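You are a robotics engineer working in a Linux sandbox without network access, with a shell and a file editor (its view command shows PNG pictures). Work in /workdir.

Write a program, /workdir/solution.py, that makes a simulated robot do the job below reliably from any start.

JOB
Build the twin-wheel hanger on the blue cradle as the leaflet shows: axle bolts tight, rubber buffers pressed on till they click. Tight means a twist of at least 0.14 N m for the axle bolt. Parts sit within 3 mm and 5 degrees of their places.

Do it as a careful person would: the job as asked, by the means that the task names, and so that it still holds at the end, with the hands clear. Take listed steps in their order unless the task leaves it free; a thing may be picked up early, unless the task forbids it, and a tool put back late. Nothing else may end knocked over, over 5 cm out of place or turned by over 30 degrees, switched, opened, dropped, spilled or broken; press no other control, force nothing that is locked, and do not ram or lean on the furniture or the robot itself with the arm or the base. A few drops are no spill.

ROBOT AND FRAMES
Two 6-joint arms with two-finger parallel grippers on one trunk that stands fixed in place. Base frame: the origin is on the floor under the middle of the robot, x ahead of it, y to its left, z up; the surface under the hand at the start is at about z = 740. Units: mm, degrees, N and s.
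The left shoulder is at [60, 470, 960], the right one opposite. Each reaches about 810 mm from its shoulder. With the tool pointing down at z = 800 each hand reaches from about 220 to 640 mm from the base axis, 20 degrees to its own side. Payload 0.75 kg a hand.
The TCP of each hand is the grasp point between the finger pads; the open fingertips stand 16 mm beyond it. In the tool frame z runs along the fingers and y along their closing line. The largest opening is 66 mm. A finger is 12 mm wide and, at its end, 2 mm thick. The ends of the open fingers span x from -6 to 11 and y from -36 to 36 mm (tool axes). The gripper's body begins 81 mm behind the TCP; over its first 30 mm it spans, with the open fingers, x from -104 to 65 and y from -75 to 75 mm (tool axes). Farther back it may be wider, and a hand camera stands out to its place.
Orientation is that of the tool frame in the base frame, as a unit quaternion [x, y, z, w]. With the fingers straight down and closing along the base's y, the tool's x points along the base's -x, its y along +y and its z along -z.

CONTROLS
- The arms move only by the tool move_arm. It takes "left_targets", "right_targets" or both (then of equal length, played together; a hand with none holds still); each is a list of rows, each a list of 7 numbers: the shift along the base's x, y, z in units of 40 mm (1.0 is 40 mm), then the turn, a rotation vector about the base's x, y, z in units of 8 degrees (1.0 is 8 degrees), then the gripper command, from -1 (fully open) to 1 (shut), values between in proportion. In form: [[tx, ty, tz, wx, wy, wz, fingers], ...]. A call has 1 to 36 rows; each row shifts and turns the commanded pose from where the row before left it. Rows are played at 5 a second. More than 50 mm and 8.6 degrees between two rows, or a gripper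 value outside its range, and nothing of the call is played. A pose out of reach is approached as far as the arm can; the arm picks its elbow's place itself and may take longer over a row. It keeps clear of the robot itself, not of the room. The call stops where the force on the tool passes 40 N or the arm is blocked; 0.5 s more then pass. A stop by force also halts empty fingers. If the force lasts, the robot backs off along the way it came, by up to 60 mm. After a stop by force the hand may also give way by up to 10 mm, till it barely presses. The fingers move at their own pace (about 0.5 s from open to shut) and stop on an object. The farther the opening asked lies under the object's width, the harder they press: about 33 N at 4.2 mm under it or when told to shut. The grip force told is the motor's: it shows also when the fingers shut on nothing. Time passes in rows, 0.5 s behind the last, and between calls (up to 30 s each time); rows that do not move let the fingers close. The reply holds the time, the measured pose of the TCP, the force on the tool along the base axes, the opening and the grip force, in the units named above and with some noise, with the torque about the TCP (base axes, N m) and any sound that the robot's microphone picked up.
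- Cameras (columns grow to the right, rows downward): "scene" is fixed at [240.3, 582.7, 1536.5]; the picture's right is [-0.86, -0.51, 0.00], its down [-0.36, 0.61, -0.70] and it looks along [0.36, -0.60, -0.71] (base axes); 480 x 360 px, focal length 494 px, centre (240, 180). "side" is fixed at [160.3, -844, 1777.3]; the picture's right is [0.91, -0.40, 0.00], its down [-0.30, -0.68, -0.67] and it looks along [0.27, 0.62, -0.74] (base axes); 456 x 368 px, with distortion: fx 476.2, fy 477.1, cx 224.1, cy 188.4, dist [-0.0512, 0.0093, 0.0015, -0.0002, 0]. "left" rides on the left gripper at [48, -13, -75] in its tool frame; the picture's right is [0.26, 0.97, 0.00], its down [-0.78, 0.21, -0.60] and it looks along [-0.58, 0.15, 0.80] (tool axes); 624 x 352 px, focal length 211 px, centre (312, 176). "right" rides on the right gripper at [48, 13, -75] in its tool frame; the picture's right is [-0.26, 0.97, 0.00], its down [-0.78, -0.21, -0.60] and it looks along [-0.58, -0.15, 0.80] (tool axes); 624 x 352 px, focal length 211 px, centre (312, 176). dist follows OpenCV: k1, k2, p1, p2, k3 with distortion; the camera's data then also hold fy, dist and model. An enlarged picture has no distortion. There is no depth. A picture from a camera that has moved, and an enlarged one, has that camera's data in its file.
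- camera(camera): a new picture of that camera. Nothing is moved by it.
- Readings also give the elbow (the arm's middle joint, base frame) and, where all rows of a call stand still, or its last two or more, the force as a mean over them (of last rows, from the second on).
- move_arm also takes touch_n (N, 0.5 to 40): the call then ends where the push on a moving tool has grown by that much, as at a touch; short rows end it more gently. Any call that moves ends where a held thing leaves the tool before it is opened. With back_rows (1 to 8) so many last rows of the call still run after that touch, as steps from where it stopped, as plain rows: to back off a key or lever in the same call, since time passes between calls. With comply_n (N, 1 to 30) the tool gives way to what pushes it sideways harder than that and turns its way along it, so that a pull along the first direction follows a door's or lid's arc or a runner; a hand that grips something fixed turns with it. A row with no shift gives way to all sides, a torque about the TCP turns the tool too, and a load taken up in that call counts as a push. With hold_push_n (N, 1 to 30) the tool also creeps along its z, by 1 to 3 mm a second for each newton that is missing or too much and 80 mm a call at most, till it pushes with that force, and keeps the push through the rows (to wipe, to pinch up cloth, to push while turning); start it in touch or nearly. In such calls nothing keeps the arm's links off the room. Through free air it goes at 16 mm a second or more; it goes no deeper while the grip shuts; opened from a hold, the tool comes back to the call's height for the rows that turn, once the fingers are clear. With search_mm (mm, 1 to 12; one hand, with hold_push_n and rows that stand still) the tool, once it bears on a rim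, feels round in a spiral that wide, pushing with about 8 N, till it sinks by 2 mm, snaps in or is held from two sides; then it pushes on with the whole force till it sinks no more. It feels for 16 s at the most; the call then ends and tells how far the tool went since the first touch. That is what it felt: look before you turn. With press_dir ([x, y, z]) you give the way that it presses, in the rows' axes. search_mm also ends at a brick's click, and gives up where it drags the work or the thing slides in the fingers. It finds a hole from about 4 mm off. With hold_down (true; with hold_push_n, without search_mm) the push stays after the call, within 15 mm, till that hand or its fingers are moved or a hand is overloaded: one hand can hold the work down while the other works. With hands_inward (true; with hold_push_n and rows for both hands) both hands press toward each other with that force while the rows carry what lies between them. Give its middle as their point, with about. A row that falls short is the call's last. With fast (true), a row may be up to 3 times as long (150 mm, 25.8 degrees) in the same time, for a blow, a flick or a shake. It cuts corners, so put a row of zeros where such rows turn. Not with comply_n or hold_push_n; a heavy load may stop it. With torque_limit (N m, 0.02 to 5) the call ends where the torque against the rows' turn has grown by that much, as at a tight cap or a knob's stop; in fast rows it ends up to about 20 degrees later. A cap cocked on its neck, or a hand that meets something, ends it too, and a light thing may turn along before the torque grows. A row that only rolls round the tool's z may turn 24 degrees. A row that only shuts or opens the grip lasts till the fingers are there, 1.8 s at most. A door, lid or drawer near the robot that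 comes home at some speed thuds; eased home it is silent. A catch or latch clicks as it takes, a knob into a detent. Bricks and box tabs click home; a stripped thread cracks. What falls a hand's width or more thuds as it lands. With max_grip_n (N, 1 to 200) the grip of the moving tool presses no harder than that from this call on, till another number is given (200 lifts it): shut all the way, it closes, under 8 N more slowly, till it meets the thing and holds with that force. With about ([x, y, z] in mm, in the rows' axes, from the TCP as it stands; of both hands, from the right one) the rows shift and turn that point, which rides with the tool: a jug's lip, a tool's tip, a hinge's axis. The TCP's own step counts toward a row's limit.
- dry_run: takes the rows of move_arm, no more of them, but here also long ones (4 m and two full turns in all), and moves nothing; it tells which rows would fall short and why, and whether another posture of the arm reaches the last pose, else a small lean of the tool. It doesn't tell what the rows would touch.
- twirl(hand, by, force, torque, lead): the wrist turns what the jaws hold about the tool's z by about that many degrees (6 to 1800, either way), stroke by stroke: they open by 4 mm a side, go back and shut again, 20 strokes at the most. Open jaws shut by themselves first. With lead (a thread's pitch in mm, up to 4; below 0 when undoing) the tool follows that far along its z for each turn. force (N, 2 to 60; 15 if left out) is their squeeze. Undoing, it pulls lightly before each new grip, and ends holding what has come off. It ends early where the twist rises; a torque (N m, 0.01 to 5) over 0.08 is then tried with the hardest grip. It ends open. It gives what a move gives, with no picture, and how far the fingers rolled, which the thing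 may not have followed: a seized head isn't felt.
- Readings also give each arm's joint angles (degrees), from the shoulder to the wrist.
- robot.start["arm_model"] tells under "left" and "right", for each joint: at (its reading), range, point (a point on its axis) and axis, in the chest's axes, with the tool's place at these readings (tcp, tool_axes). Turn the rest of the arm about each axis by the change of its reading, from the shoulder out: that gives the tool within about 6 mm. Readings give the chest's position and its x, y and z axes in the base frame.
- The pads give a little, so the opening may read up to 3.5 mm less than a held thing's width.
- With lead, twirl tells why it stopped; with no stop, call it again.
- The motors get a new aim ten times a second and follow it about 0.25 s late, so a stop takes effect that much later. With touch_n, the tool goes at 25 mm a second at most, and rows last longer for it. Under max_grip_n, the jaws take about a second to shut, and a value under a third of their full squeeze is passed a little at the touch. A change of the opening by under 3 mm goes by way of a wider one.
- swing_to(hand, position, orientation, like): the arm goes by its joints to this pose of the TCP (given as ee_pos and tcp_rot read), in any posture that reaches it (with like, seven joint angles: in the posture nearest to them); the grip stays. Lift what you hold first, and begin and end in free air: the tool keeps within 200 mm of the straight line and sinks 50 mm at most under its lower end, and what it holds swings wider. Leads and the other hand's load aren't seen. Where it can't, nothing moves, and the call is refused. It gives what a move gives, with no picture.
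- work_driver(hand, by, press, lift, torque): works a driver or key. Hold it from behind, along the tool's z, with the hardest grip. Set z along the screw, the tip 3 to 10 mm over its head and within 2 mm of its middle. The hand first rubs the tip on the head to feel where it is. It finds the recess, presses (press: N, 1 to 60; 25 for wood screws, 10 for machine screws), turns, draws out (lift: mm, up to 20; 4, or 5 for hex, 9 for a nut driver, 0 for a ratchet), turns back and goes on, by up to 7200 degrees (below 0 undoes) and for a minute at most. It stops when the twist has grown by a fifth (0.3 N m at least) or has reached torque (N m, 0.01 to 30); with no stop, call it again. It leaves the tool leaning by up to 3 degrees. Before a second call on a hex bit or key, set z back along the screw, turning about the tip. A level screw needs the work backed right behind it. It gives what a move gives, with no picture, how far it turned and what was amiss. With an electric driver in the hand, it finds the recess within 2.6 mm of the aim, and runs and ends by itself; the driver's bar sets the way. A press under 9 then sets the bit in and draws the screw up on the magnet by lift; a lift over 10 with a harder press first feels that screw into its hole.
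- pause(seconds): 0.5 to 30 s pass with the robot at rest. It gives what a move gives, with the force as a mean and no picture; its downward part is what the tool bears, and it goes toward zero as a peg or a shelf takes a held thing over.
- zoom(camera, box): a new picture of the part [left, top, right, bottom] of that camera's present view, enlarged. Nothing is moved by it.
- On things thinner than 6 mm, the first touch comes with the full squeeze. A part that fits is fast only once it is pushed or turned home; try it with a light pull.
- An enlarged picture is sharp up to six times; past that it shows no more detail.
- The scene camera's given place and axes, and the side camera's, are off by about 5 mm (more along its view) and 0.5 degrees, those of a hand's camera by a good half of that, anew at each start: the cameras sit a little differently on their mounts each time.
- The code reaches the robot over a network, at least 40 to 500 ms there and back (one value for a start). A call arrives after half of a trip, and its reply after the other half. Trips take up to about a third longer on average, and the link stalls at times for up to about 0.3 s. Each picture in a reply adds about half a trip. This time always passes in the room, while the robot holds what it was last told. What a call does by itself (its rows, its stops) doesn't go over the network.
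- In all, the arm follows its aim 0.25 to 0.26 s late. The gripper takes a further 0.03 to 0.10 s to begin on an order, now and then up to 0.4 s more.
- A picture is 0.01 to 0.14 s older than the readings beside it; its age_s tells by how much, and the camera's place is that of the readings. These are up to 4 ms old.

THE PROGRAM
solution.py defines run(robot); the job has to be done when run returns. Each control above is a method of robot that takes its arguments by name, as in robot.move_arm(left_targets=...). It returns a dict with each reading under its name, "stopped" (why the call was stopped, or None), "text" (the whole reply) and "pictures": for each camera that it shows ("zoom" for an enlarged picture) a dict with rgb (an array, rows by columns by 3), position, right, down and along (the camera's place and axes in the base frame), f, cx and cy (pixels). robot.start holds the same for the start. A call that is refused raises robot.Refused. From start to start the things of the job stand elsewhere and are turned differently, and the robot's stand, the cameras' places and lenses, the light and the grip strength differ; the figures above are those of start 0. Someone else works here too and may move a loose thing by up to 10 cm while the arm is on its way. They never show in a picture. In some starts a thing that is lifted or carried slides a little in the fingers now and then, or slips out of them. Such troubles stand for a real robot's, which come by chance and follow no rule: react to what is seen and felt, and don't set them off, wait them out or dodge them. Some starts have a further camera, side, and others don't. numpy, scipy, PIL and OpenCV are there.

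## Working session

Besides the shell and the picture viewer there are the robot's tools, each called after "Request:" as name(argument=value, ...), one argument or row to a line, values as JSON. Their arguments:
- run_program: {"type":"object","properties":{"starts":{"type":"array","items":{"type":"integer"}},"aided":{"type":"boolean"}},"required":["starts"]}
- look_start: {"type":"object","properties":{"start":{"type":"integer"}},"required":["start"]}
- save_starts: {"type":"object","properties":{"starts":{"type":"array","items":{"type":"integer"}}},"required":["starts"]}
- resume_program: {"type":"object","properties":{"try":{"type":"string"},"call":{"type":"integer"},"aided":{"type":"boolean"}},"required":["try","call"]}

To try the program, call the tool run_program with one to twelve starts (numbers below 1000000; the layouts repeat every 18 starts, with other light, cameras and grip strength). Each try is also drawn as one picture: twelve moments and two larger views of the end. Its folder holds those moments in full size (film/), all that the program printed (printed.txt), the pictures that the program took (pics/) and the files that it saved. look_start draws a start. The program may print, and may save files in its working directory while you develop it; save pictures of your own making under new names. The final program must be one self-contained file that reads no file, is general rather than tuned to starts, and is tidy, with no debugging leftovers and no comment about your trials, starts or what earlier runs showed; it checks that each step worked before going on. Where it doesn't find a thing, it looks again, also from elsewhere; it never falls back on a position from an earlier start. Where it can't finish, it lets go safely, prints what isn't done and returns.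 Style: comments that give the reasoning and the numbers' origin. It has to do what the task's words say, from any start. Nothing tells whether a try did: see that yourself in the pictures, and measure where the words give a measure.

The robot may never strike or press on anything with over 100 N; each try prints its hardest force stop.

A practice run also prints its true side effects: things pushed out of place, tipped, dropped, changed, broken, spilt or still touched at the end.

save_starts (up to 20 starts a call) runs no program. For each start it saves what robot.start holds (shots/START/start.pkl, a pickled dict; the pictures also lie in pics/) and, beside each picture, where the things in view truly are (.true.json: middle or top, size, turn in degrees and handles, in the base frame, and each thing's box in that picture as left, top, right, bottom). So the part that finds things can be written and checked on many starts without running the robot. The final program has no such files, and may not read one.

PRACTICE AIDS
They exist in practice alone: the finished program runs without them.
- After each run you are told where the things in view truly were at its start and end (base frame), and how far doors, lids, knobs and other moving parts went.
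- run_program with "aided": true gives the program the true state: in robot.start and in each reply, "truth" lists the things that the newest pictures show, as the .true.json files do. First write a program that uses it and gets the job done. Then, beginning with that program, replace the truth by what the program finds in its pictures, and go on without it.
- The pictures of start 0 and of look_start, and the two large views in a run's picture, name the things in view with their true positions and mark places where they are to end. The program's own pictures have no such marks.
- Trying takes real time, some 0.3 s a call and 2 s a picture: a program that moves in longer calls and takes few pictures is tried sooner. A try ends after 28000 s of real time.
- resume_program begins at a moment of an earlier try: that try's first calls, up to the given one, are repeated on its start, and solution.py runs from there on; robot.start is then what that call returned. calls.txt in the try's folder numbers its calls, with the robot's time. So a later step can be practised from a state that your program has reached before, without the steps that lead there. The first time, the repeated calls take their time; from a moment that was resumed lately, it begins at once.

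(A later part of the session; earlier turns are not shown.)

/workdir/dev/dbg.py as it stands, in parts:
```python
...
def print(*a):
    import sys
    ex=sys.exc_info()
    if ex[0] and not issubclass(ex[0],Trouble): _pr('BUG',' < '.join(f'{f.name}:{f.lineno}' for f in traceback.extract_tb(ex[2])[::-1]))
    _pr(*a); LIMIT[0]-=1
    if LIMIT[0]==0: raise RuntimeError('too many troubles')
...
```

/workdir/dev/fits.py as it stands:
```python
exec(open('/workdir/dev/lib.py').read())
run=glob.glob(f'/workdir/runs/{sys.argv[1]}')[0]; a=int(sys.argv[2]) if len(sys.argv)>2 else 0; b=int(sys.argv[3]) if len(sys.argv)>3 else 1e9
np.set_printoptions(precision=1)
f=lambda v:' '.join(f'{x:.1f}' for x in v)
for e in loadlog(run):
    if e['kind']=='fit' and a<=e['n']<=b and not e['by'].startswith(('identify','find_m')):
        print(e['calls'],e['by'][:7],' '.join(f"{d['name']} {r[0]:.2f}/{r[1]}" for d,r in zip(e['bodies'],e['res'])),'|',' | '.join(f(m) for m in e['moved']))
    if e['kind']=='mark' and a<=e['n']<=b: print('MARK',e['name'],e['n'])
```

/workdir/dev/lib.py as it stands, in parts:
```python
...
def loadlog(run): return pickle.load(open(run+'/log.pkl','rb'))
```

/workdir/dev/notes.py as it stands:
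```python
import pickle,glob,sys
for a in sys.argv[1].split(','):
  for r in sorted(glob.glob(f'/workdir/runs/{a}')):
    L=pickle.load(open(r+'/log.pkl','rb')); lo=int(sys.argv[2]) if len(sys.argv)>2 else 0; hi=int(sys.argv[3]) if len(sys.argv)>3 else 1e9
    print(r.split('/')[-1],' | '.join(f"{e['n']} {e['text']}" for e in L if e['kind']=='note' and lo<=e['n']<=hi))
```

```bash
cd /workdir; python3 dev/notes.py '041*330' 0 210 | cut -c1-220; cat src/h_bench.py
```

```text
041_start330 10 identify bolt [620. 222. 748.] 0.09 [624.  206.1 747.2] 80 | 11 identify bolt [779.  63. 748.] 0.27 [783.2  55.6 748.6] 80 | 12 identify bolt [542. 486. 748.] 0.42 [537.3 463.2 747.6] 80 | 13 identify bol


# ----------------------------------------------------------------------------------------------
# The bench: what is known to lie where, going about over it, and searching it
# ----------------------------------------------------------------------------------------------

# Poses from which the hands' cameras together show the whole bench: for each arm three rows (y), and in
# each row three places (x, lean). The middle one of the first row shows the cradle.
LOOKOUT_ROWS, LOOKOUT_PLACES = dict(left=(260, 110, 400), right=(-170, -330, -20)), ((420, 5), (330, -5), (500, 15))
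CARRY_HEIGHT = BENCH + 72       # clears a bolt that stands in the hanger, the tallest thing at 63 mm
FOUND = 0.6                     # the share of a thing's outline that has to lie on edges


def spread_round(tilt):
    """Yaws that spread axes of this tilt about 30 degrees apart."""
    return np.linspace(0, 360, max(round(12 * np.sin(tilt * RAD) ** 0.7), 1), endpoint=False)


class Bench:
    def __init__(self, robot):
        self.arms = [Arm(robot, side) for side in SIDES]
        self.cradle, self.frame, self.rest, self.board = make_cradle(), make_frame(), make_rest(), make_board()
        self.loose, self.built = [], []      # the parts that were found, and what is already on the cradle
        self.failed = []                     # the tool poses of grips that went wrong
        self.mistaken = []                   # the places where a closer look did not find what was expected
        self.lost_at, self.wood = None, 0

    @property
    def known(self):
        return [b for b in dict.fromkeys([self.cradle, self.frame, self.rest, self.board, *self.built, *self.loose]) if b.T is not None]

    def seat(self, name, side):
        return self.frame.T @ pose([0, side * (STUD_Y if name == 'buffer' else AXLE_Y), SEATS[name]])

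    def seated(self, name, side):
        return next((part for part in self.built if part.name == name and (part.p - self.frame.p)[1] * side > 0), None)

    def accept(self, part):
        self.loose.remove(part)
        self.built.append(part)

    def unseat(self, part):
        self.built.remove(part)
        self.loose.append(part)

    def room(self, thing=None, at=None):
        """The room for handling a thing. To a pose under a fork, a wheel comes sideways."""
        behind = [app(thing.T, thing.corners)[:, 0].max() + 12] if thing else []
        room = Room(self.known, max([(self.cradle.p[0] if self.cradle.T is not None else 550) + 95, *behind]), self.failed)
        if at is not None and thing.name == 'wheel' and any(norm((at - self.seat('wheel', side))[:3, 3]) < 5 for side in SIDES.values()):
            room.sweep = np.outer(np.linspace(0, -SLIDE, 7), self.frame.T[:3, 0])
        return room

    # ---- going about ----

    def park_pose(self, arm):
        return pose([320, 470 * SIDES[arm.side], 1000], tool_axes(0, 0))

    def park(self, arm):
        if norm(arm.T[:3, 3] - self.park_pose(arm)[:3, 3]) > 40:
            self.travel(arm, self.park_pose(arm))

    def use(self, arm):
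        for other in self.arms:
            if other is not arm:
                self.park(other)

    def travel(self, arm, goal, opening=None):
        """Straight up, across by the joints and straight down. Where the way across would dip, or swing toward
        the leaflet or the robot's trunk, it is taken higher, or nearer to the shoulder or farther from it."""
        points = np.vstack([*hand_points(FULLY_OPEN), *([app(arm.in_hand, arm.part.corners)] if arm.part else [])])
        reach = max(app(T, points)[:, 0].max() - (app(T, points)[:, 2].min() - BENCH) / 2 for T in (arm.T, goal))
        room, ways = Room([], max(self.room().leaflet, reach)), []
        for higher, nearer in sorted(product((0, 40, 90), (0, 25, 50, -20)), key=lambda way: way[0] + 2 * abs(way[1])):
            up, over = (raised(T, max(CARRY_HEIGHT + higher - app(T, points)[:, 2].min(), 0)) for T in (arm.T, goal))
            a, b = (np.clip(arm.joints(T), LOWEST, HIGHEST) for T in (up, over))
            fold = nearer * np.array([0, -0.8, 1, 0, 0, 0])
            across = [a + (b - a) * s + fold * np.sin(np.pi * s) for s in np.linspace(0, 1, 21)]
            X = np.vstack([app(arm.local @ arm.model(q), points) for q in across])
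            ways.append((min(X[:, 2].min() - CARRY_HEIGHT + 8, room.gap(X), trunk_gap(arm, X) - 15), up, across, over))
            if ways[-1][0] > 0:
                break
        _, up, across, over = max(ways, key=lambda way: way[0])
        arm.follow(np.clip([*arm.line(up), *across, *arm.line(goal, over)], LOWEST - 3, HIGHEST + 1), 30 if arm.part else 45, opening)

    # ---- looking about ----

    def orient(self, arm, view):
        """Corrects the arm's idea of where it is by the cradle in this view; tells if that could be done."""
        start = view.T = arm.model(view.q) @ arm.mount
        freedom = Freedom(view, arm.camera_doubt(view.q))
        share, count = fit(view, [self.cradle], [freedom], self.known)[self.cradle]
        if share < FOUND or count < 40:
            view.T, freedom.doubt = start, arm.camera_doubt(view.q)
        arm.believe(view, freedom.doubt)
        return view.T is not start

    def lookouts(self, arms, near=None):
        """Takes the arms to one lookout after another, the nearest to a place first, and gives their views."""
        places = [(arm, x, LOOKOUT_ROWS[arm.side][row], lean) for row in range(3) for arm in arms for x, lean in LOOKOUT_PLACES]
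        if near is not None:
            places.sort(key=lambda place: np.hypot(place[1] + 70 + 4 * place[3] - near[0], (place[2] - near[1]) / 2))
        for arm, x, y, lean in places:
            self.use(arm)
            self.travel(arm, pose([x, y, 1000], tool_axes(-15 * SIDES[arm.side], lean)), FULLY_OPEN)
            yield arm, arm.look()

    def begin(self):
        """Parks the arms, and has each find its camera's mount, the bench's grey and the cradle."""
        for arm in self.arms:
            arm.swing(arm.joints(self.park_pose(arm)))
        for arm in self.arms:
            for _, view in self.lookouts([arm]):
                if arm.grey is None:
                    arm.find_mount(view)
                    t, seen = bench_map(view, BENCH)
                    arm.grey = view.grey = np.median(t[seen], axis=0)
                if self.cradle.T is None:
                    best = matches(view, self.cradle, BENCH + CRADLE_TOP, [0], [])[:1]
                    self.cradle.T = pose([*best[0][1][:2], BENCH]) if best else None
                if self.cradle.T is not None and self.orient(arm, view):
                    self.scan(arm, view)
                    break
                if arm is self.arms[0]:
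                    self.cradle.T = None
            else:
                raise Trouble('the cradle is not to be found')

    def missing(self):
        names = [thing.name for thing in (self.frame, self.board) if thing.T is None]
        return names + [name for name in PART_NAMES if sum(part.name == name for part in self.loose + self.built) < 2]

    def search(self, name):
        """Looks round till all things of this name are found, first where the last one was lost."""
        if name in self.missing():
            for arm, view in self.lookouts(self.arms if name == 'frame' else self.arms[::-1], self.lost_at):
                self.orient(arm, view)
                self.scan(arm, view)
                if name not in self.missing():
                    break
            else:
                self.mistaken = []
                return
        self.lost_at = None

    def forget(self, thing):
        """A thing is gone from its place. If it stood on the board, that may have been moved with all on it."""
        on_board = lambda part: self.board.T is not None and self.board.gap(part.p[None]) < 3
        gone = [thing, self.board, *filter(on_board, self.loose)] if on_board(thing) else [thing]
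        self.loose, self.lost_at = [part for part in self.loose if part not in gone], thing.middle
        for other in gone:
            other.T = None

    def guesses(self, arm, view, name):
        """Places in a view where a thing may be, each with a yaw; those near where it was lost come first."""
        if name == 'frame':
            found = matches(view, self.frame, BENCH + 18, range(0, 360, 10), [])[:1]
        elif name == 'board':
            found = matches(view, self.board, BENCH + 20, range(-90, 90, 10), self.known)[:1]
        elif name == 'bolt':
            found = specks(view, self.known)[:8]
        else:
            alike = [part for part in self.built[1:] + self.loose if part.name == name or name in ('wheel', 'washer')]
            found = matches(view, Part(name), BENCH + 16, [0], alike)[:4]
        colourless = self.lost_at is not None and name in ('washer', 'bolt')
        if self.lost_at is not None:
            found = apart(found + (strays(view, self.known) if colourless else []), 12)
            found = sorted(found, key=lambda guess: norm(guess[1] - self.lost_at))[:8]
        yield from ((place, yaw) for score, place, yaw in found if score > 0.48 or name == 'bolt' or self.lost_at is not None)
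        if colourless:      # what leans on the things round about shows by its outline alone
            places = [np.array([*self.lost_at[:2] + shift, BENCH + 16]) for shift in product(range(-120, 121, 60), repeat=2)]
            places = [place for place in places if self.beside_things(place, 40) and view.shows(place) and norm(place - view.p) < 450]
            if places:
                found = match_outline(arm.enlarged(view, np.mean(places, axis=0), 140), Part(name), places, 32, self.known)
                yield from ((place, 0) for _, place in apart([(score, app(T, Part(name).centre)) for score, T in found], 20)[:4])

    def scan(self, arm, view, names=('frame', 'board', *PART_NAMES)):
        """Tries the guesses that a view gives for all that is missing."""
        for name in names:
            if name not in self.missing() or (name in ON_BOARD and self.board.T is None):
                continue
            for place, yaw in self.guesses(arm, view, name):
                if name == 'frame':
                    self.identify_frame(arm.enlarged(view, place, 125), place, yaw)
                elif name == 'board':
                    self.identify_board(arm.enlarged(view, place, 125), place, yaw)
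                else:
                    self.identify_part(arm.enlarged(view, place, 45), place, name)
                if name not in self.missing():
                    break

    def identify_frame(self, view, place, yaw):
        """The frame need not lie level."""
        self.rest.T, guess = None, self.frame_at_rest(pose(place, rz(yaw)))
        self.frame.T = raised(guess, max(BENCH + 9 - guess[2, 3], 0))
        share, count = fit(view, [self.frame], [Freedom(self.frame, [6, 6, 5, 4, 4, 4])], self.known)[self.frame]
        if share < FOUND or count < 200:
            self.frame.T = None
            return
        self.wood = 0
        self.measure_rest(view)

    def measure_rest(self, view):
        """Little of the wooden rest shows, so the views are added up. In doubt it is taken to be under the frame."""
        z = BENCH + REST_TOP
        under_frame = bench_map(view, z)[1] & ~open_map(view, z, [self.frame])[1]
        self.wood = 0.7 * self.wood + votes(view, self.rest, z, [b for b in self.known if b is not self.rest]) + 0.05 * under_frame
        distance = norm(GRID[..., :2] - self.frame.middle[:2], axis=-1)
        templates = {yaw: np.maximum(footprint(self.rest, yaw), 0) for yaw in range(0, 360, 4)}
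        for _, place, yaw in best_places(np.float32(self.wood * ramp(distance, 260, 80)), templates, z, 0.02)[:1]:
            self.rest.T = pose([*place[:2], BENCH], rz(yaw))
            fit(view, [self.rest], [Freedom(self.rest, [3, 3, 0, 0, 0, 2.5])], self.known)

    def identify_board(self, view, place, yaw):
        """The board is the same both ways round; the parts on it tell its ends apart."""
        options = []
        for turn in (yaw, yaw + 180):
            board = make_board()
            board.T, parts = pose([*place[:2], BENCH], rz(turn)), [Part(name) for name in ON_BOARD for _ in BOARD_ROWS]
            for part, y in zip(parts, BOARD_ROWS * 3):
                part.T = board.T @ pose([ON_BOARD[part.name][0], y, ON_BOARD[part.name][1]])
            fit(view, [board, *parts], [Freedom([board, *parts], [5, 5, 1, 0, 0, 4])], self.known)
            found = fit(view, [board, *parts], [Freedom(part, [1, 1, 0, 0, 0, 0]) for part in parts], self.known, coarse=False)
            if found[board][0] > FOUND and min(count for _, count in found.values()) > 8:
                options.append((sum(share for share, _ in found.values()), board.T, [part for part in parts if found[part][0] > 0.5]))
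        if options:
            _, self.board.T, parts = max(options, key=lambda option: option[0])
            self.loose += [part for part in parts if all(norm(part.p - other.p) > 10 for other in self.loose)]

    def floor(self, places, without=None):
        """The height of what lies under each place."""
        X = np.reshape(places, (-1, 3))
        eye = X.mean(0) + 1e5 * UP
        rays = unit(X - eye)
        depth = cast([b for b in self.known if not b.held and b is not without], eye, rays)[0]
        return np.maximum(eye[2] + depth * rays[:, 2], BENCH).reshape(np.shape(places)[:-1])

    def frame_at_rest(self, T):
        """How the frame comes to lie at a place: with its centre of weight as low as what is under it allows."""
        T, points = level(T, BENCH), self.frame.underside
        heights = self.floor(app(T, points), self.frame) - BENCH
        z, *slope = linprog([1, *FRAME_WEIGHT_AT], -np.c_[np.ones(len(points)), points[:, :2]], -heights, bounds=(None, None)).x
        return raised(T, z) @ pose(R=turn_onto(UP, [-slope[0], -slope[1], 1]))

    def beside_things(self, place, distance):
        return min(thing.gap(np.array([[*place[:2], BENCH + 10]])) for thing in self.known if not isinstance(thing, Part) or thing.name == 'wheel') < distance

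    def touching(self, view, part, T):
        """The pose that looks the same from this view, but in which the part has come down on what is under it."""
        sight = app(T, part.centre) - view.p
        shifts = np.outer(BENCH + np.arange(70, 0, -1) - app(T, part.centre)[2], sight / sight[2])
        X = app(T, np.vstack([circle(z * UP, radius, 6)[0] for z, radius in part.rims])) + shifts[:, None]
        under = (X[..., 2] < self.floor(X, part)).mean(1) > 0.06
        return pose(shifts[under.argmax() if under.any() else -1]) @ T

    def likely_poses(self, view, place, part):
        """Poses that put a part where this view shows a place, each with a bonus and how unsure its height and tilt are.

        It may have fallen into its seat. It may rest at one of the first two places on the line of sight that have
        a floor under them. If it fell from a hand, it may lean any way; but without a colour to tell it from the
        drawings on the leaflet, only where there is something to lean on."""
        def seen_at(floor, T):
            z = floor + app(T, part.centre)[2]
            return pose([*(view.p + (place - view.p) * (z - view.p[2]) / (place[2] - view.p[2]))[:2], floor]) @ T

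        if self.built and part.name != 'bolt':
            for seat in (self.seat(part.name, side) for side in SIDES.values() if not self.seated(part.name, side)):
                if norm(seen_at(seat[2, 3], part.resting(0, 0))[:3, 3] - seat[:3, 3]) < 15:
                    yield 0.05, 0.5, seat
        heights, others = BENCH + np.arange(60, -1, -1), [b for b in self.known if b is not part]
        line = np.array([seen_at(z + min(8 - part.height / 2, 0), np.eye(4))[:3, 3] for z in heights])
        floors = heights[np.flatnonzero(np.diff(self.floor(line, part) > heights - 0.5, prepend=False))[:3:2]]
        for floor in floors:
            if part.name != 'bolt':
                yield from ((0, 0.5, seen_at(floor, part.resting(tilt, yaw))) for tilt in part.rests for yaw in spread_round(tilt))
            elif floor == BENCH:      # here it has to match by its shading as well
                for likeness, T in match_bolt(view, app(seen_at(floor, part.resting(80, 0)), part.centre), others):
                    yield likeness - 0.25, 0, T
        if part.fallen:
            found = match_outline(view, part, [app(seen_at(floors[0], part.resting(45, 0)), part.centre)], 18, others)
            for score, _, T in apart([(score, np.r_[app(T, part.centre), 18 * T[:3, 2]], T) for score, T in found], 8)[:4]:
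                T = self.touching(view, part, T)
                if part.name in ('bush', 'buffer') or self.beside_things(app(T, part.centre), part.radius) or part.at_rest(T):
                    yield (score - 0.4 if part.name == 'bolt' else -0.08), 8, T

    def best_pose(self, view, place, part):
        """The likely pose that fits best, with its score. A place where a closer look found nothing counts for less."""
        best = 0, None
        for bonus, unsure, part.T in list(self.likely_poses(view, place, part)):
            if best[0] < 0.93 + bonus:
                aside, spin = (3.5, 12) if unsure else (1.2, 6)
                freedom = Freedom(part, [aside, aside, 1 + unsure / 3, unsure, unsure, spin], pose(part.middle))
                share, count = fit(view, [part], [freedom], self.known)[part]
                score = share + bonus - 0.1 * sum(norm(part.middle - other) < 12 for other in self.mistaken)
                if not unsure:      # its shading has placed it already, and the outline has to agree
                    score -= 0.02 * max(freedom.steps @ freedom.steps - 3, 0)
                if score > best[0] and count > (60 if part.name == 'bolt' else 30) and has_colour(view, part, self.known):
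                    best = score, part.T
        return best

    def identify_part(self, view, place, name):
        part = Part(name)
        part.fallen = self.lost_at is not None
        score, part.T = self.best_pose(view, place, part)
        note('identify', name, place, round(score, 2), *([part.middle, round(angle(part.T[:3, 2], UP))] if score else []))
        others = [other for other in self.loose + self.built[1:] if (other.name == 'wheel') == (name == 'wheel')]
        if score > 0.7 and all(norm(part.middle - other.middle) > 12 for other in others):
            self.loose.append(part)
```

View /workdir/runs/041_start330/film.png

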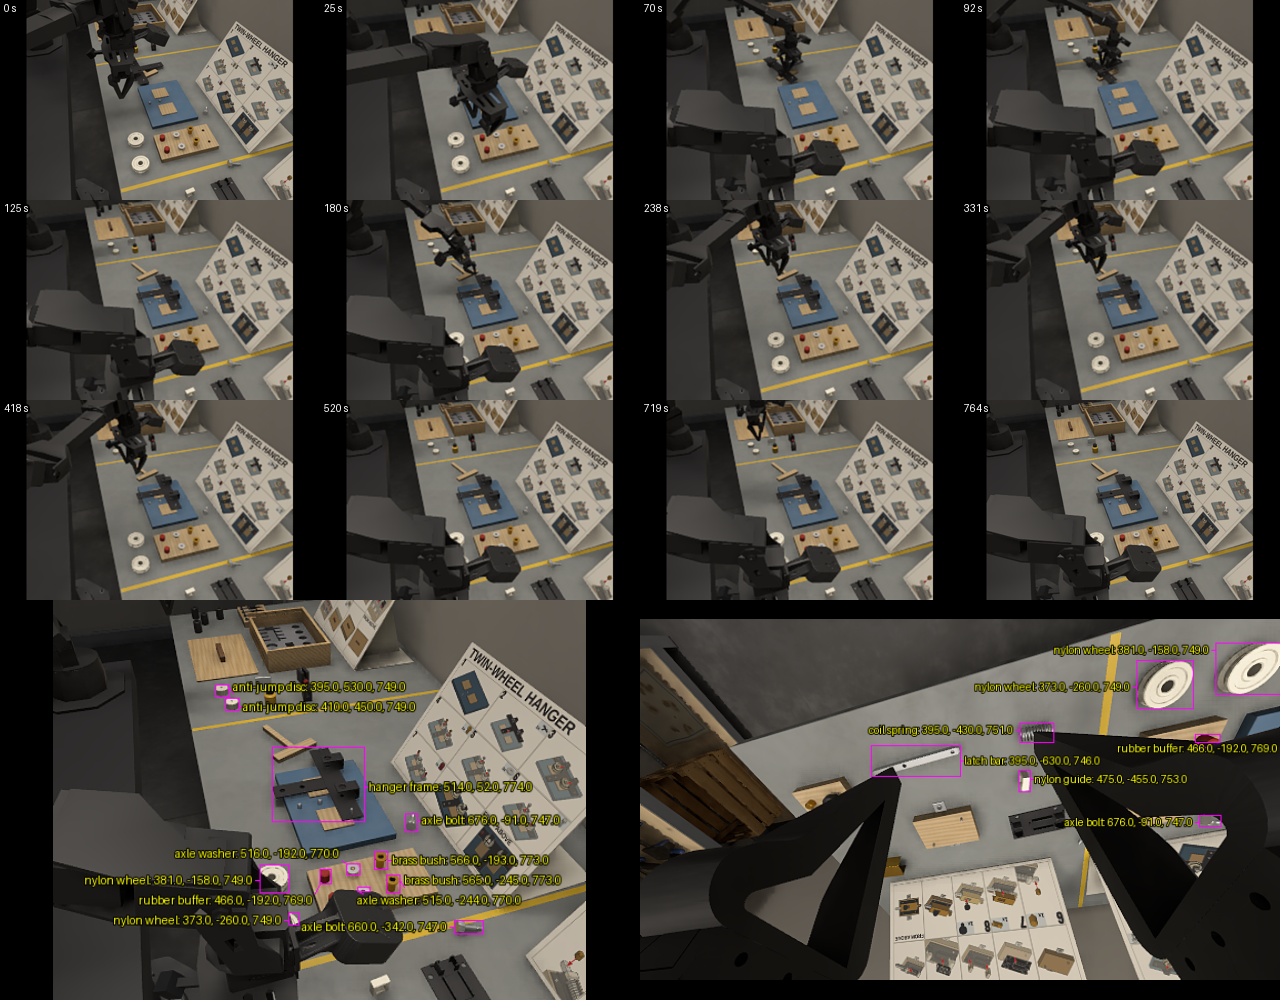

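```bash
cd /workdir; python3 dev/notes.py '041*331' 330 1130 | cut -c1-220
```

```text
041_start331 337 short -0.8 | 367 peck bush -1.7 [0.6 0.2] 0.0  | 378 bush left 0.2 | 382 bush off [0.2 0.3 0.1] | 382 washer l (-40, 'top') 4.4  | 391 !! lay on the left washer: the washer is not where it was expected |
```

```bash
cd /workdir; python3 dev/notes.py '041*330' 20 210 | tr '|' '\n' | grep -v identify | cut -c1-200; python3 dev/fits.py '041*330' 85 180 | cut -c1-230
```

```text
 44 frame [-108.7  254.8   -5. ] [  -0.3   -0.5 -175.7] [ 73.  261.5  -5.4] 
 47 shift -12 -6 15 6.5 
 47 wheel l (-5, (1, 180)) 0.6 
 55 short -1.1 
 62 frame [-94.4 255.6  -4.4] [   0.2   -0.5 -160.4] [ 82.4 286.1  -4.2] 
 65 lift l 15 
 90 hold [-0.3 -0.1 -2.4 -0.6 -1.  -0. ] 
 90 frame [-101.5  254.5    3.6] [  -0.9   -0.  -160.9] [ 75.4 284.2   2.6] 
 102 frame [-26.6  52.9   4. ] [0. 0. 0.] [-26.6  52.9   4. ] 
 102 wheel r (-35, (-1, 180)) 3.1 
 111 !! put the frame on its pins: the frame is not where it was expected 
 136 frame [-22.9 152.9   5.2] [1.  0.  0.1] [-22.9 153.1   5.3] 
 144 !! put the frame on its pins: the frame is not where it was expected 
 167 frame [-23.3  51.7   4.6] [-0.6  0.  -0.7] [-23.3  52.7   4.6] 
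 167 wheel r (-30, (-1, 180)) 2.4 
 175 !! put the frame on its pins: the frame is not where it was expected 
 196 frame [-22.6 153.2   5.3] [1.1 0.  0.1] [-22.6 153.3   5.3] 
 204 !! put the frame on its pins: the frame is not where it was expected
[89, 90] sight cradle 0.00/0 | 0.0 0.0 0.0 0.0 0.0 0.0
[89, 90] measure frame 0.90/958 | 1.0 -0.0 -2.2 0.6 -1.0 0.1
[107, 108] sight cradle 0.68/272 | 6.2 12.9 -1.1 -0.7 0.2 -1.1
[107, 108] locate frame 0.25/527 | 3.4 0.7 -0.9 -0.0 -0.2 -0.6 | -0.1 -0.0 0.0 0.0 -0.0 0.0
[107, 108] locate frame 0.25/524 | 3.5 0.9 -0.8 -0.2 0.0 -0.7 | -0.0 -0.0 0.0 0.0 -0.0 0.0
[110, 111] sight cradle 0.57/240 | 1.1 0.5 -0.3 -0.2 -0.0 0.1
[110, 111] locate frame 0.30/480 | 1.8 0.4 -0.3 -0.4 -0.2 -0.7 | -0.5 -0.1 0.1 0.0 0.1 0.1
[110, 111] locate frame 0.31/468 | 2.5 0.5 -0.5 -0.5 -0.3 -0.7 | -0.1 -0.0 0.0 0.0 0.0 0.0
[118] orient cradle 0.52/199 | -0.5 -0.1 -0.1 -0.0 -0.0 0.0
[118, 119] measure rest 0.99/118 | 3.7 2.2 0.0 0.0 -0.0 -0.2
[118, 121] best_po wheel 0.23/147 | -5.8 0.3 -0.9 -0.0 0.1 0.0
[118, 122] best_po wheel 0.23/144 | -4.1 -7.9 -0.3 0.0 -0.0 -0.0
[118, 123] best_po wheel 1.00/99 | -3.3 6.5 -0.4 0.1 -0.0 0.0
[118, 124] best_po bolt 0.13/138 | 1.8 -1.8 0.7 7.0 -0.1 -6.4
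[118, 124] best_po bolt 0.18/90 | 1.2 -1.8 0.5 -0.9 -6.8 1.6
[118, 124] best_po bolt 0.12/82 | 0.3 7.1 1.8 5.0 0.2 -13.3
[118, 124] best_po bolt 0.25/134 | -9.1 4.4 -4.9 -1.9 17.5 4.9
[118, 125] best_po bolt 0.13/71 | -5.3 4.4 -2.0 2.9 5.4 8.9
[118, 125] best_po bolt 0.14/78 | -2.1 0.4 -1.2 3.9 -3.6 -2.7
[118, 125] best_po bolt 0.30/144 | 2.4 -3.7 1.0 -0.6 1.7 -11.9
[118, 125] best_po bolt 0.18/130 | -9.7 0.1 -5.1 -1.1 -0.5 5.3
[118, 126] best_po bolt 0.34/118 | 0.4 -0.6 0.2 -0.3 4.3 5.3
[118, 126] best_po bolt 0.19/88 | 0.0 2.7 0.7 -4.0 -4.0 12.8
[118, 126] best_po bolt 0.28/152 | 3.5 -0.5 3.3 8.2 7.1 -3.7
[118, 126] best_po bolt 0.39/141 | -2.8 -0.0 -2.5 -6.6 3.1 6.8
[118, 127] best_po bolt 0.16/51 | -5.2 -2.2 -3.8 -1.9 6.3 -2.6
[118, 127] best_po bolt 0.14/77 | -1.8 6.4 1.4 -9.3 -1.3 -13.2
[118, 127] best_po bolt 0.36/143 | -1.3 -0.5 -1.1 -4.0 4.3 1.7
[118, 127] best_po bolt 0.27/127 | -1.4 -0.3 -1.2 4.7 12.1 -4.5
[118, 128] best_po bolt 0.18/90 | 1.4 2.9 1.5 1.3 0.3 1.0
[118, 128] best_po bolt 0.32/96 | 1.0 2.1 1.5 1.7 -2.8 2.2
[118, 128] best_po bolt 0.30/132 | 0.2 -0.7 0.9 -1.3 3.3 5.5
[118, 128] best_po bolt 0.37/145 | -3.1 -0.8 -2.6 -8.6 4.8 6.4
[118, 129] best_po bolt 0.12/59 | -3.3 -4.9 -2.9 -4.4 4.3 -5.9
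[118, 129] best_po bolt 0.18/119 | 0.4 0.4 0.1 -1.4 -2.1 2.2
[118, 129] best_po bolt 0.25/134 | 0.4 -1.3 -0.1 2.2 -1.1 -1.5
[118, 129] best_po bolt 0.25/126 | 2.5 1.1 1.5 0.4 -1.0 -9.1
[118, 130] best_po bolt 0.38/128 | 5.6 1.1 3.2 7.7 1.6 -2.5
[118, 130] best_po bolt 0.37/130 | -1.3 1.1 0.1 3.0 0.6 -3.0
[118, 130] best_po bolt 0.32/72 | 2.4 -1.2 0.3 -5.8 0.4 -3.7
[118, 130] best_po bolt 0.30/79 | -2.2 -3.7 -2.8 -0.2 3.4 -1.9
[118, 131] best_po bolt 0.62/120 | 0.4 0.4 0.1 -0.0 0.0 2.0
[118, 131] best_po bolt 0.64/120 | 0.2 -0.4 0.5 -4.1 -8.4 4.3
[118, 133] best_po bolt 0.36/91 | -0.0 0.7 1.4 -3.8 3.9 2.8
[118, 133] best_po bolt 0.46/78 | -1.2 -0.0 -0.9 2.7 -2.1 -5.0
[118, 133] best_po bolt 0.36/78 | 1.0 -0.8 0.2 -4.9 1.6 -2.7
[118, 133] best_po bolt 0.52/91 | -1.0 -3.5 -1.4 -9.0 5.0 -7.8
[118, 134] best_po bolt 0.13/63 | 2.4 -3.9 3.0 -3.3 -3.5 -4.9
[118, 134] best_po bolt 0.30/77 | 1.3 -1.7 1.2 -3.3 -6.1 -3.1
[118, 134] best_po bolt 0.24/91 | -2.3 4.5 -2.5 -12.1 3.0 -3.9
[118, 134] best_po bolt 0.33/78 | -5.4 0.7 -3.8 -1.7 -1.0 2.7
[118, 135] best_po bolt 0.28/119 | -1.6 -0.2 -0.3 0.0 0.0 -0.2
[118, 135] best_po bolt 0.28/119 | -2.5 -0.3 -0.5 0.0 0.0 -0.8
[118, 135] best_po bolt 0.17/130 | 0.8 -0.6 0.3 -0.0 0.0 12.1
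[118, 135] best_po bolt 0.24/94 | 2.6 1.4 -0.1 2.5 -4.5 1.8
[118, 135] best_po bolt 0.28/79 | -2.9 -6.0 0.9 -7.7 2.0 5.7
[118, 135] best_po bolt 0.23/83 | 2.6 -1.8 1.9 1.1 -1.4 4.9
[118, 135] best_po bolt 0.25/64 | 3.6 3.9 -0.4 3.4 -4.2 -12.7
[118, 136] best_po bolt 0.38/128 | 3.9 -0.7 0.5 2.0 -1.0 -7.3
[118, 136] best_po bolt 0.37/125 | 6.2 1.1 3.3 7.5 1.0 -2.6
[118, 136] best_po bolt 0.38/77 | 3.7 -2.4 1.4 -5.7 -3.3 -6.0
[118, 136] best_po bolt 0.44/124 | 5.2 0.6 2.3 2.3 8.0 1.8
[140, 141] sight cradle 0.87/225 | 1.5 0.7 -1.0 -0.3 -0.0 0.1
[140, 141] locate frame 0.29/725 | 1.4 -1.0 -2.6 -1.1 -0.5 -0.5 | 0.0 -0.0 0.2 0.0 0.0 0.0
[140, 141] locate frame 0.29/730 | 1.7 -1.2 -3.4 -1.4 -0.6 -0.6 | 0.0 -0.0 0.0 0.0 0.0 0.0
[143, 144] sight cradle 0.89/281 | 1.2 -0.1 0.6 -0.2 -0.1 -0.0
[143, 144] locate frame 0.35/590 | 1.9 -1.4 -3.2 -0.9 -0.2 -0.4 | -0.0 -0.0 0.2 0.0 0.0 0.0
[143, 144] locate frame 0.36/575 | 2.1 -1.6 -4.1 -1.2 -0.5 -0.5 | 0.0 -0.0 0.0 0.0 0.0 0.0
[152] orient cradle 0.87/124 | -0.5 0.1 0.3 0.0 -0.0 -0.1
[152, 153] measure rest 0.99/283 | 3.1 -1.1 -0.0 -0.0 0.0 0.0
[152, 155] best_po bolt 0.60/62 | -0.8 -0.8 -0.3 0.0 0.0 -5.5
[152, 155] best_po bolt 0.59/56 | 0.4 -2.0 0.4 0.0 -0.0 11.4
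[152, 155] best_po bolt 0.29/96 | 3.7 3.9 2.9 -8.8 -3.5 11.4
[152, 155] best_po bolt 0.39/77 | 1.7 3.1 1.2 -2.9 1.3 23.1
[152, 155] best_po bolt 0.53/147 | 0.3 -2.4 1.3 -12.3 -7.7 -2.2
[152, 155] best_po bolt 0.55/132 | -0.4 0.2 -0.3 -5.8 -8.3 -0.9
[152, 156] best_po bolt 0.34/122 | 2.7 -1.0 1.5 -2.7 -0.9 6.8
[152, 156] best_po bolt 0.31/77 | 0.9 -2.2 -0.0 9.1 6.5 4.8
[152, 156] best_po bolt 0.16/45 | 0.5 -2.7 -0.5 5.0 0.6 3.1
[152, 156] best_po bolt 0.26/92 | 6.7 -2.1 3.2 13.5 -0.6 -3.4
[152, 157] best_po bolt 0.13/137 | 0.1 -1.1 -0.1 -0.0 -0.0 2.2
[152, 157] best_po bolt 0.30/130 | 4.7 -4.6 2.8 -0.8 2.6 4.6
[152, 157] best_po bolt 0.43/148 | 4.1 -3.9 2.2 -12.3 14.8 -0.3
[152, 157] best_po bolt 0.19/115 | -0.1 2.6 0.4 -2.1 -0.3 25.8
[152, 157] best_po bolt 0.23/133 | 2.8 -1.3 1.5 -0.2 -3.0 -14.0
[152, 158] best_po bolt 0.39/109 | 2.9 0.4 0.8 -4.5 0.8 0.6
[152, 158] best_po bolt 0.23/96 | 5.2 -3.5 2.4 -6.2 -4.0 24.5
[152, 158] best_po bolt 0.42/132 | -5.2 0.4 -1.4 12.0 16.3 4.1
[152, 158] best_po bolt 0.23/84 | -4.2 1.3 -2.0 -1.0 1.5 -18.2
[152, 159] best_po bolt 0.26/53 | 1.7 1.9 -0.1 -1.5 -11.2 -12.4
[152, 159] best_po bolt 0.32/114 | -7.1 0.3 -4.8 3.6 8.1 0.8
[152, 159] best_po bolt 0.26/65 | 1.7 0.0 1.0 1.2 -2.1 -7.4
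[152, 159] best_po bolt 0.33/52 | 2.0 -1.2 2.0 2.9 -4.5 -14.0
[152, 160] best_po bolt 0.54/113 | 2.7 -1.0 2.1 -0.0 0.0 0.3
[152, 160] best_po bolt 0.36/118 | 2.2 -1.8 1.9 0.0 -0.0 3.8
[152, 160] best_po bolt 0.36/107 | 0.1 -1.3 0.2 -0.0 -0.0 4.9
[152, 161] best_po bolt 0.21/77 | -0.6 0.2 -0.2 0.0 -0.0 -10.6
[152, 161] best_po bolt 0.46/90 | -0.7 -2.6 0.9 -7.5 11.5 6.1
[152, 161] best_po bolt 0.41/56 | -3.1 -2.3 0.6 -4.4 6.6 -0.4
[152, 161] best_po bolt 0.31/59 | 2.7 1.7 -1.4 -1.7 1.4 -4.5
[152, 161] best_po bolt 0.44/82 | -1.2 -2.7 3.1 -8.9 -4.2 0.1
[152, 162] best_po bolt 0.24/78 | 0.2 1.2 0.9 -0.0 -0.0 3.6
[152, 162] best_po bolt 0.15/110 | 1.5 0.6 1.1 -0.0 0.0 -5.0
[152, 162] best_po bolt 0.22/112 | -0.6 -0.0 -0.0 0.0 -0.0 3.8
[152, 162] best_po bolt 0.29/100 | -0.4 0.4 0.2 0.0 -0.0 7.5
[152, 164] best_po bolt 0.39/119 | -1.5 0.8 -0.5 -0.0 0.0 -2.5
[152, 164] best_po bolt 0.37/131 | -4.5 1.2 -2.2 3.6 2.5 2.1
[152, 164] best_po bolt 0.41/126 | 5.8 -3.0 5.8 -3.9 -0.5 -1.0
[152, 164] best_po bolt 0.24/85 | 4.3 -3.0 2.9 -7.1 -5.2 21.8
[152, 164] best_po bolt 0.37/84 | 4.8 -0.4 2.3 -4.8 -6.1 17.3
[152, 165] best_po bolt 0.29/108 | 5.1 2.6 3.5 -10.6 -6.7 24.5
[152, 165] best_po bolt 0.26/73 | -4.5 -3.4 -2.6 -3.6 3.8 1.5
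[152, 165] best_po bolt 0.52/149 | 1.7 -1.6 -1.0 -4.8 -6.3 2.4
[152, 165] best_po bolt 0.51/144 | -0.0 -0.5 0.2 -5.1 -7.5 1.2
[152, 166] best_po bolt 0.32/95 | 1.9 -2.4 1.9 -8.9 -0.6 6.7
[152, 166] best_po bolt 0.47/81 | 0.3 -2.2 0.2 1.7 4.5 -13.4
[152, 166] best_po bolt 0.25/69 | -2.9 0.5 -2.4 10.3 -1.2 -4.1
[152, 166] best_po bolt 0.42/96 | -6.7 -0.6 -3.7 -3.3 -3.2 6.6
[152, 167] best_po bolt 0.32/63 | -3.4 0.0 -3.0 -2.4 5.8 5.6
[152, 167] best_po bolt 0.50/152 | -2.7 0.1 1.6 3.2 9.6 0.4
[152, 167] best_po bolt 0.26/87 | -5.4 1.8 -3.7 -1.0 1.2 4.3
[152, 167] best_po bolt 0.42/155 | 0.1 -0.6 0.1 -0.8 -7.0 3.5
[171, 172] sight cradle 0.58/239 | 1.2 0.5 -0.2 -0.2 0.0 0.0
[171, 172] locate frame 0.29/569 | -0.6 0.9 -0.6 0.1 -0.0 0.1 | 0.2 -0.2 0.3 -0.0 -0.0 -0.0
[171, 172] locate frame 0.28/569 | -0.8 1.2 -0.9 0.2 -0.1 0.1 | 0.0 -0.0 0.1 -0.0 0.0 -0.0
[174, 175] sight cradle 0.52/237 | 0.9 0.1 -0.4 -0.1 -0.1 0.0
[174, 175] locate frame 0.31/583 | -0.7 0.2 -0.3 0.9 -0.5 0.3 | 0.2 -0.0 0.2 -0.0 0.0 -0.0
[174, 175] locate frame 0.31/583 | -0.9 0.2 -0.5 1.0 -0.5 0.3 | 0.1 -0.0 0.0 -0.0 0.0 -0.0
```

```bash
cd /workdir; python3 dev/notes.py '041*331' 380 1130 | tr '|' '\n' | grep -v 'identify washer .* 0 $' | awk '!/identify/ || /\] 0\.[6-9]/ || /\] 1\./' | cut -c1-160 | head -90
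```

```text
041_start331 382 bush off [0.2 0.3 0.1] 
 382 washer l (-40, 'top') 4.4  
 391 !! lay on the left washer: the washer is not where it was expected 
 420 identify washer [471.8 -67.4 756.1] 0.77 [474.4 -68.6 750.9] 70 
 420 washer r (75, 'top') 43.3 stage 
 436 !! lay on the left washer: the washer is not where it was expected 
 452 identify washer [473.  -66.2 755.1] 0.68 [473.9 -68.7 751.7] 69 
 469 identify washer [474.2 -66.8 762. ] 0.72 [474.1 -68.4 750.5] 70 
 469 washer r (70, 'top') 46.4 stage 
 476 !! lay on the left washer: the washer is out of reach 
 481 washer None None inf  
 481 !! lay on the left washer: there is no way to grip the washer 
 514 identify washer [473.  -66.6 762. ] 0.62 [474.3 -68.7 750.2] 70 
 521 identify washer [473.  -67.1 753.2] 0.62 [474.2 -68.5 750.5] 70 
 611 identify washer [473.4 -59.4 762. ] 0.63 [474.3 -68.8 750.6] 70 
 667 identify washer [472.5 -53.9 762. ] 0.64 [474.5 -69.2 750.1] 70 
 685 washer r (-15, 'top') 11.9 stage 
 698 short -0.2 
 710 washer l (-5, 'flat') 6.9  
 721 short -1.1 
 741 washer off [-0.6  0.4 -0.1] 
 770 identify washer [474.2 -66.8 762. ] 0.78 [474.2 -68.7 749.9] 70 
 770 washer r (70, 'top') 47.5 stage 
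 774 !! lay on the right washer: the washer is out of reach 
 779 washer None None inf  
 779 !! lay on the right washer: there is no way to grip the washer 
 820 identify washer [471.4 -68.  754.2] 0.67 [474.3 -67.8 749.9] 70 
 825 identify washer [474.2 -66.8 762. ] 0.73 [473.8 -68.  751.3] 69 
 825 washer r (70, 'top') 46.2 stage 
 842 !! lay on the right washer: the washer is not where it was expected 
 975 identify washer [473.9 -59.4 762. ] 0.63 [473.7 -67.9 751.1] 69 
 1033 identify washer [476.5 -50.5 762. ] 0.63 [473.8 -65.1 752.4] 35 
 1049 !! lay on the right washer: no washer is to be found 
 1082 identify washer [473.  -66.6 762. ] 0.83 [474.2 -68.5 750.3] 71 
 1082 washer l (-40, 'top') 42.5  
 1085 !! lay on the right washer: the washer is out of reach 
 1090 washer None None inf  
 1090 !! lay on the right washer: there is no way to grip the washer 
 1123 identify washer [474.5 -67.  762. ] 0.71 [474.3 -68.6 750.2] 70 
 1123 washer None None inf  
 1123 !! lay on the right washer: there is no way to grip the washer
```

```bash
cd /workdir; python3 dev/fits.py '041*330' 0 90 | grep -v best_po | cut -c1-200; cat > /tmp/a.py <<'E'
exec(open('/workdir/dev/lib.py').read())
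L=loadlog(glob.glob('/workdir/runs/041*330')[0])
k=0
for e in L:
    if e['kind']=='fit' and e['by'] in('orient','sight'):
        print(e['n'],e['by'],[(b['name'],b['T'][:3,3].round(1)) for b in e['bodies']], list(e.keys()) if k==0 else '');k+=1
        if k>8: break
E
python3 /tmp/a.py; ls runs/041_start330/pics | head -20; cat dev/show.py | head -40
```

```text
[9] orient cradle 1.00/169 | 16.9 -44.6 -3.1 3.3 -1.2 -1.6
[16, 17] orient cradle 0.39/362 | 14.5 47.3 -3.3 0.2 -0.3 -1.6
[19] orient cradle 0.45/184 | 17.2 30.1 -0.8 1.1 -0.1 0.3
[21] orient cradle 0.47/163 | 15.1 50.7 -4.1 0.2 -0.3 -1.5
[23] orient cradle 0.56/103 | 9.0 -8.9 -0.6 -1.2 -0.6 -2.1
[25] orient cradle 0.74/27 | 8.7 -16.3 -0.7 -1.6 -0.9 -0.7
[27] orient cradle 0.47/152 | 15.8 49.4 -1.6 0.0 0.3 -1.5
[29] orient cradle 0.63/175 | 12.7 43.7 -0.6 0.8 -0.9 -1.4
MARK find the cradle 35
[38] orient cradle 1.00/112 | -0.0 0.0 -0.2 0.2 0.1 -0.0
[38, 39] measure rest 0.96/93 | 2.5 -2.6 0.0 0.0 0.0 0.3
[46, 47] sight cradle 1.00/64 | 0.5 -1.5 0.1 0.1 0.1 0.0
[46, 47] locate frame 0.87/485 | -0.1 -0.5 0.5 0.2 -0.4 0.2 | 0.1 0.2 -0.3 -0.1 0.0 -0.0
[46, 47] measure rest 1.00/57 | 2.4 0.0 -0.0 0.0 0.0 -2.2
[49, 50] sight cradle 1.00/50 | -0.1 -0.8 -0.6 -0.1 0.0 0.0
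[49, 50] locate frame 0.85/671 | -0.0 0.4 -0.1 -0.3 0.1 -0.2 | -0.1 -0.2 0.2 0.0 -0.0 -0.0
[61, 62] sight cradle 1.00/57 | 0.0 -1.0 -0.3 -0.1 0.0 -0.0
[61, 62] locate frame 0.82/651 | 1.1 2.3 -0.3 -0.3 -0.2 0.2 | -0.7 -0.9 0.6 0.1 -0.0 0.0
[61, 62] measure rest 1.00/75 | 0.1 0.0 -0.0 0.0 0.0 0.1
[64, 65] sight cradle 1.00/29 | 0.2 -0.3 0.4 -0.0 0.0 -0.0
[64, 65] locate frame 0.91/807 | 0.4 0.2 -0.1 0.1 0.3 0.1 | -0.2 -0.1 0.1 0.0 -0.0 0.0
[64, 65] measure rest 1.00/26 | 0.0 -0.0 -0.0 0.0 0.0 0.6
[89, 90] sight cradle 0.00/0 | 0.0 0.0 0.0 0.0 0.0 0.0
[89, 90] measure frame 0.90/958 | 1.0 -0.0 -2.2 0.6 -1.0 0.1
9 orient [('cradle', array([557., -45., 740.]))] ['kind', 'by', 'n', 'calls', 'T', 'T0', 'fingers', 'before', 'bodies', 'scene', 'res', 'moved', 'sd', 'grey']
17 orient [('cradle', array([557., -45., 740.]))] 
19 orient [('cradle', array([557., -45., 740.]))] 
21 orient [('cradle', array([557., -45., 740.]))] 
23 orient [('cradle', array([557., -45., 740.]))] 
25 orient [('cradle', array([557., -45., 740.]))] 
27 orient [('cradle', array([557., -45., 740.]))] 
29 orient [('cradle', array([557., -45., 740.]))] 
38 orient [('cradle', array([557., -45., 740.]))] 
000_left.json
000_left.png
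000_right.json
000_right.png
000_scene.json
000_scene.png
000_side.json
000_side.png
005_left.json
005_left.png
006_zoom.json
006_zoom.png
008_left.json
008_left.png
010_left.json
010_left.png
011_zoom.json
011_zoom.png
013_zoom.json
013_zoom.png
exec(open('/workdir/dev/lib.py').read())
# usage: show.py run:call[:w] ...   overlay of the last fit that used this picture call
ims=[]; cols=2; scale=1
for a in sys.argv[1:]:
    if a.startswith('c='): cols=int(a[2:]); continue
    if a.startswith('s='): scale=float(a[2:]); continue
    run,c,*o=a.split(':'); run=glob.glob(f'/workdir/runs/{run}')[0]; c=int(c); L=loadlog(run)
    es=[e for e in L if e['kind']=='fit' and c in e['calls']]
    if not es or 'raw' in o: ims.append(label(picof(run,c).rgb,c)); continue
    e=es[-1]; v=viewof(run,e); p=v.pictures[e['calls'].index(c)]
    B=[mkbody(d) for d in e['bodies']+e['scene']]
    ims.append(label(overlay(v,p,B),c))
sheet(ims,cols,scale=scale)
```

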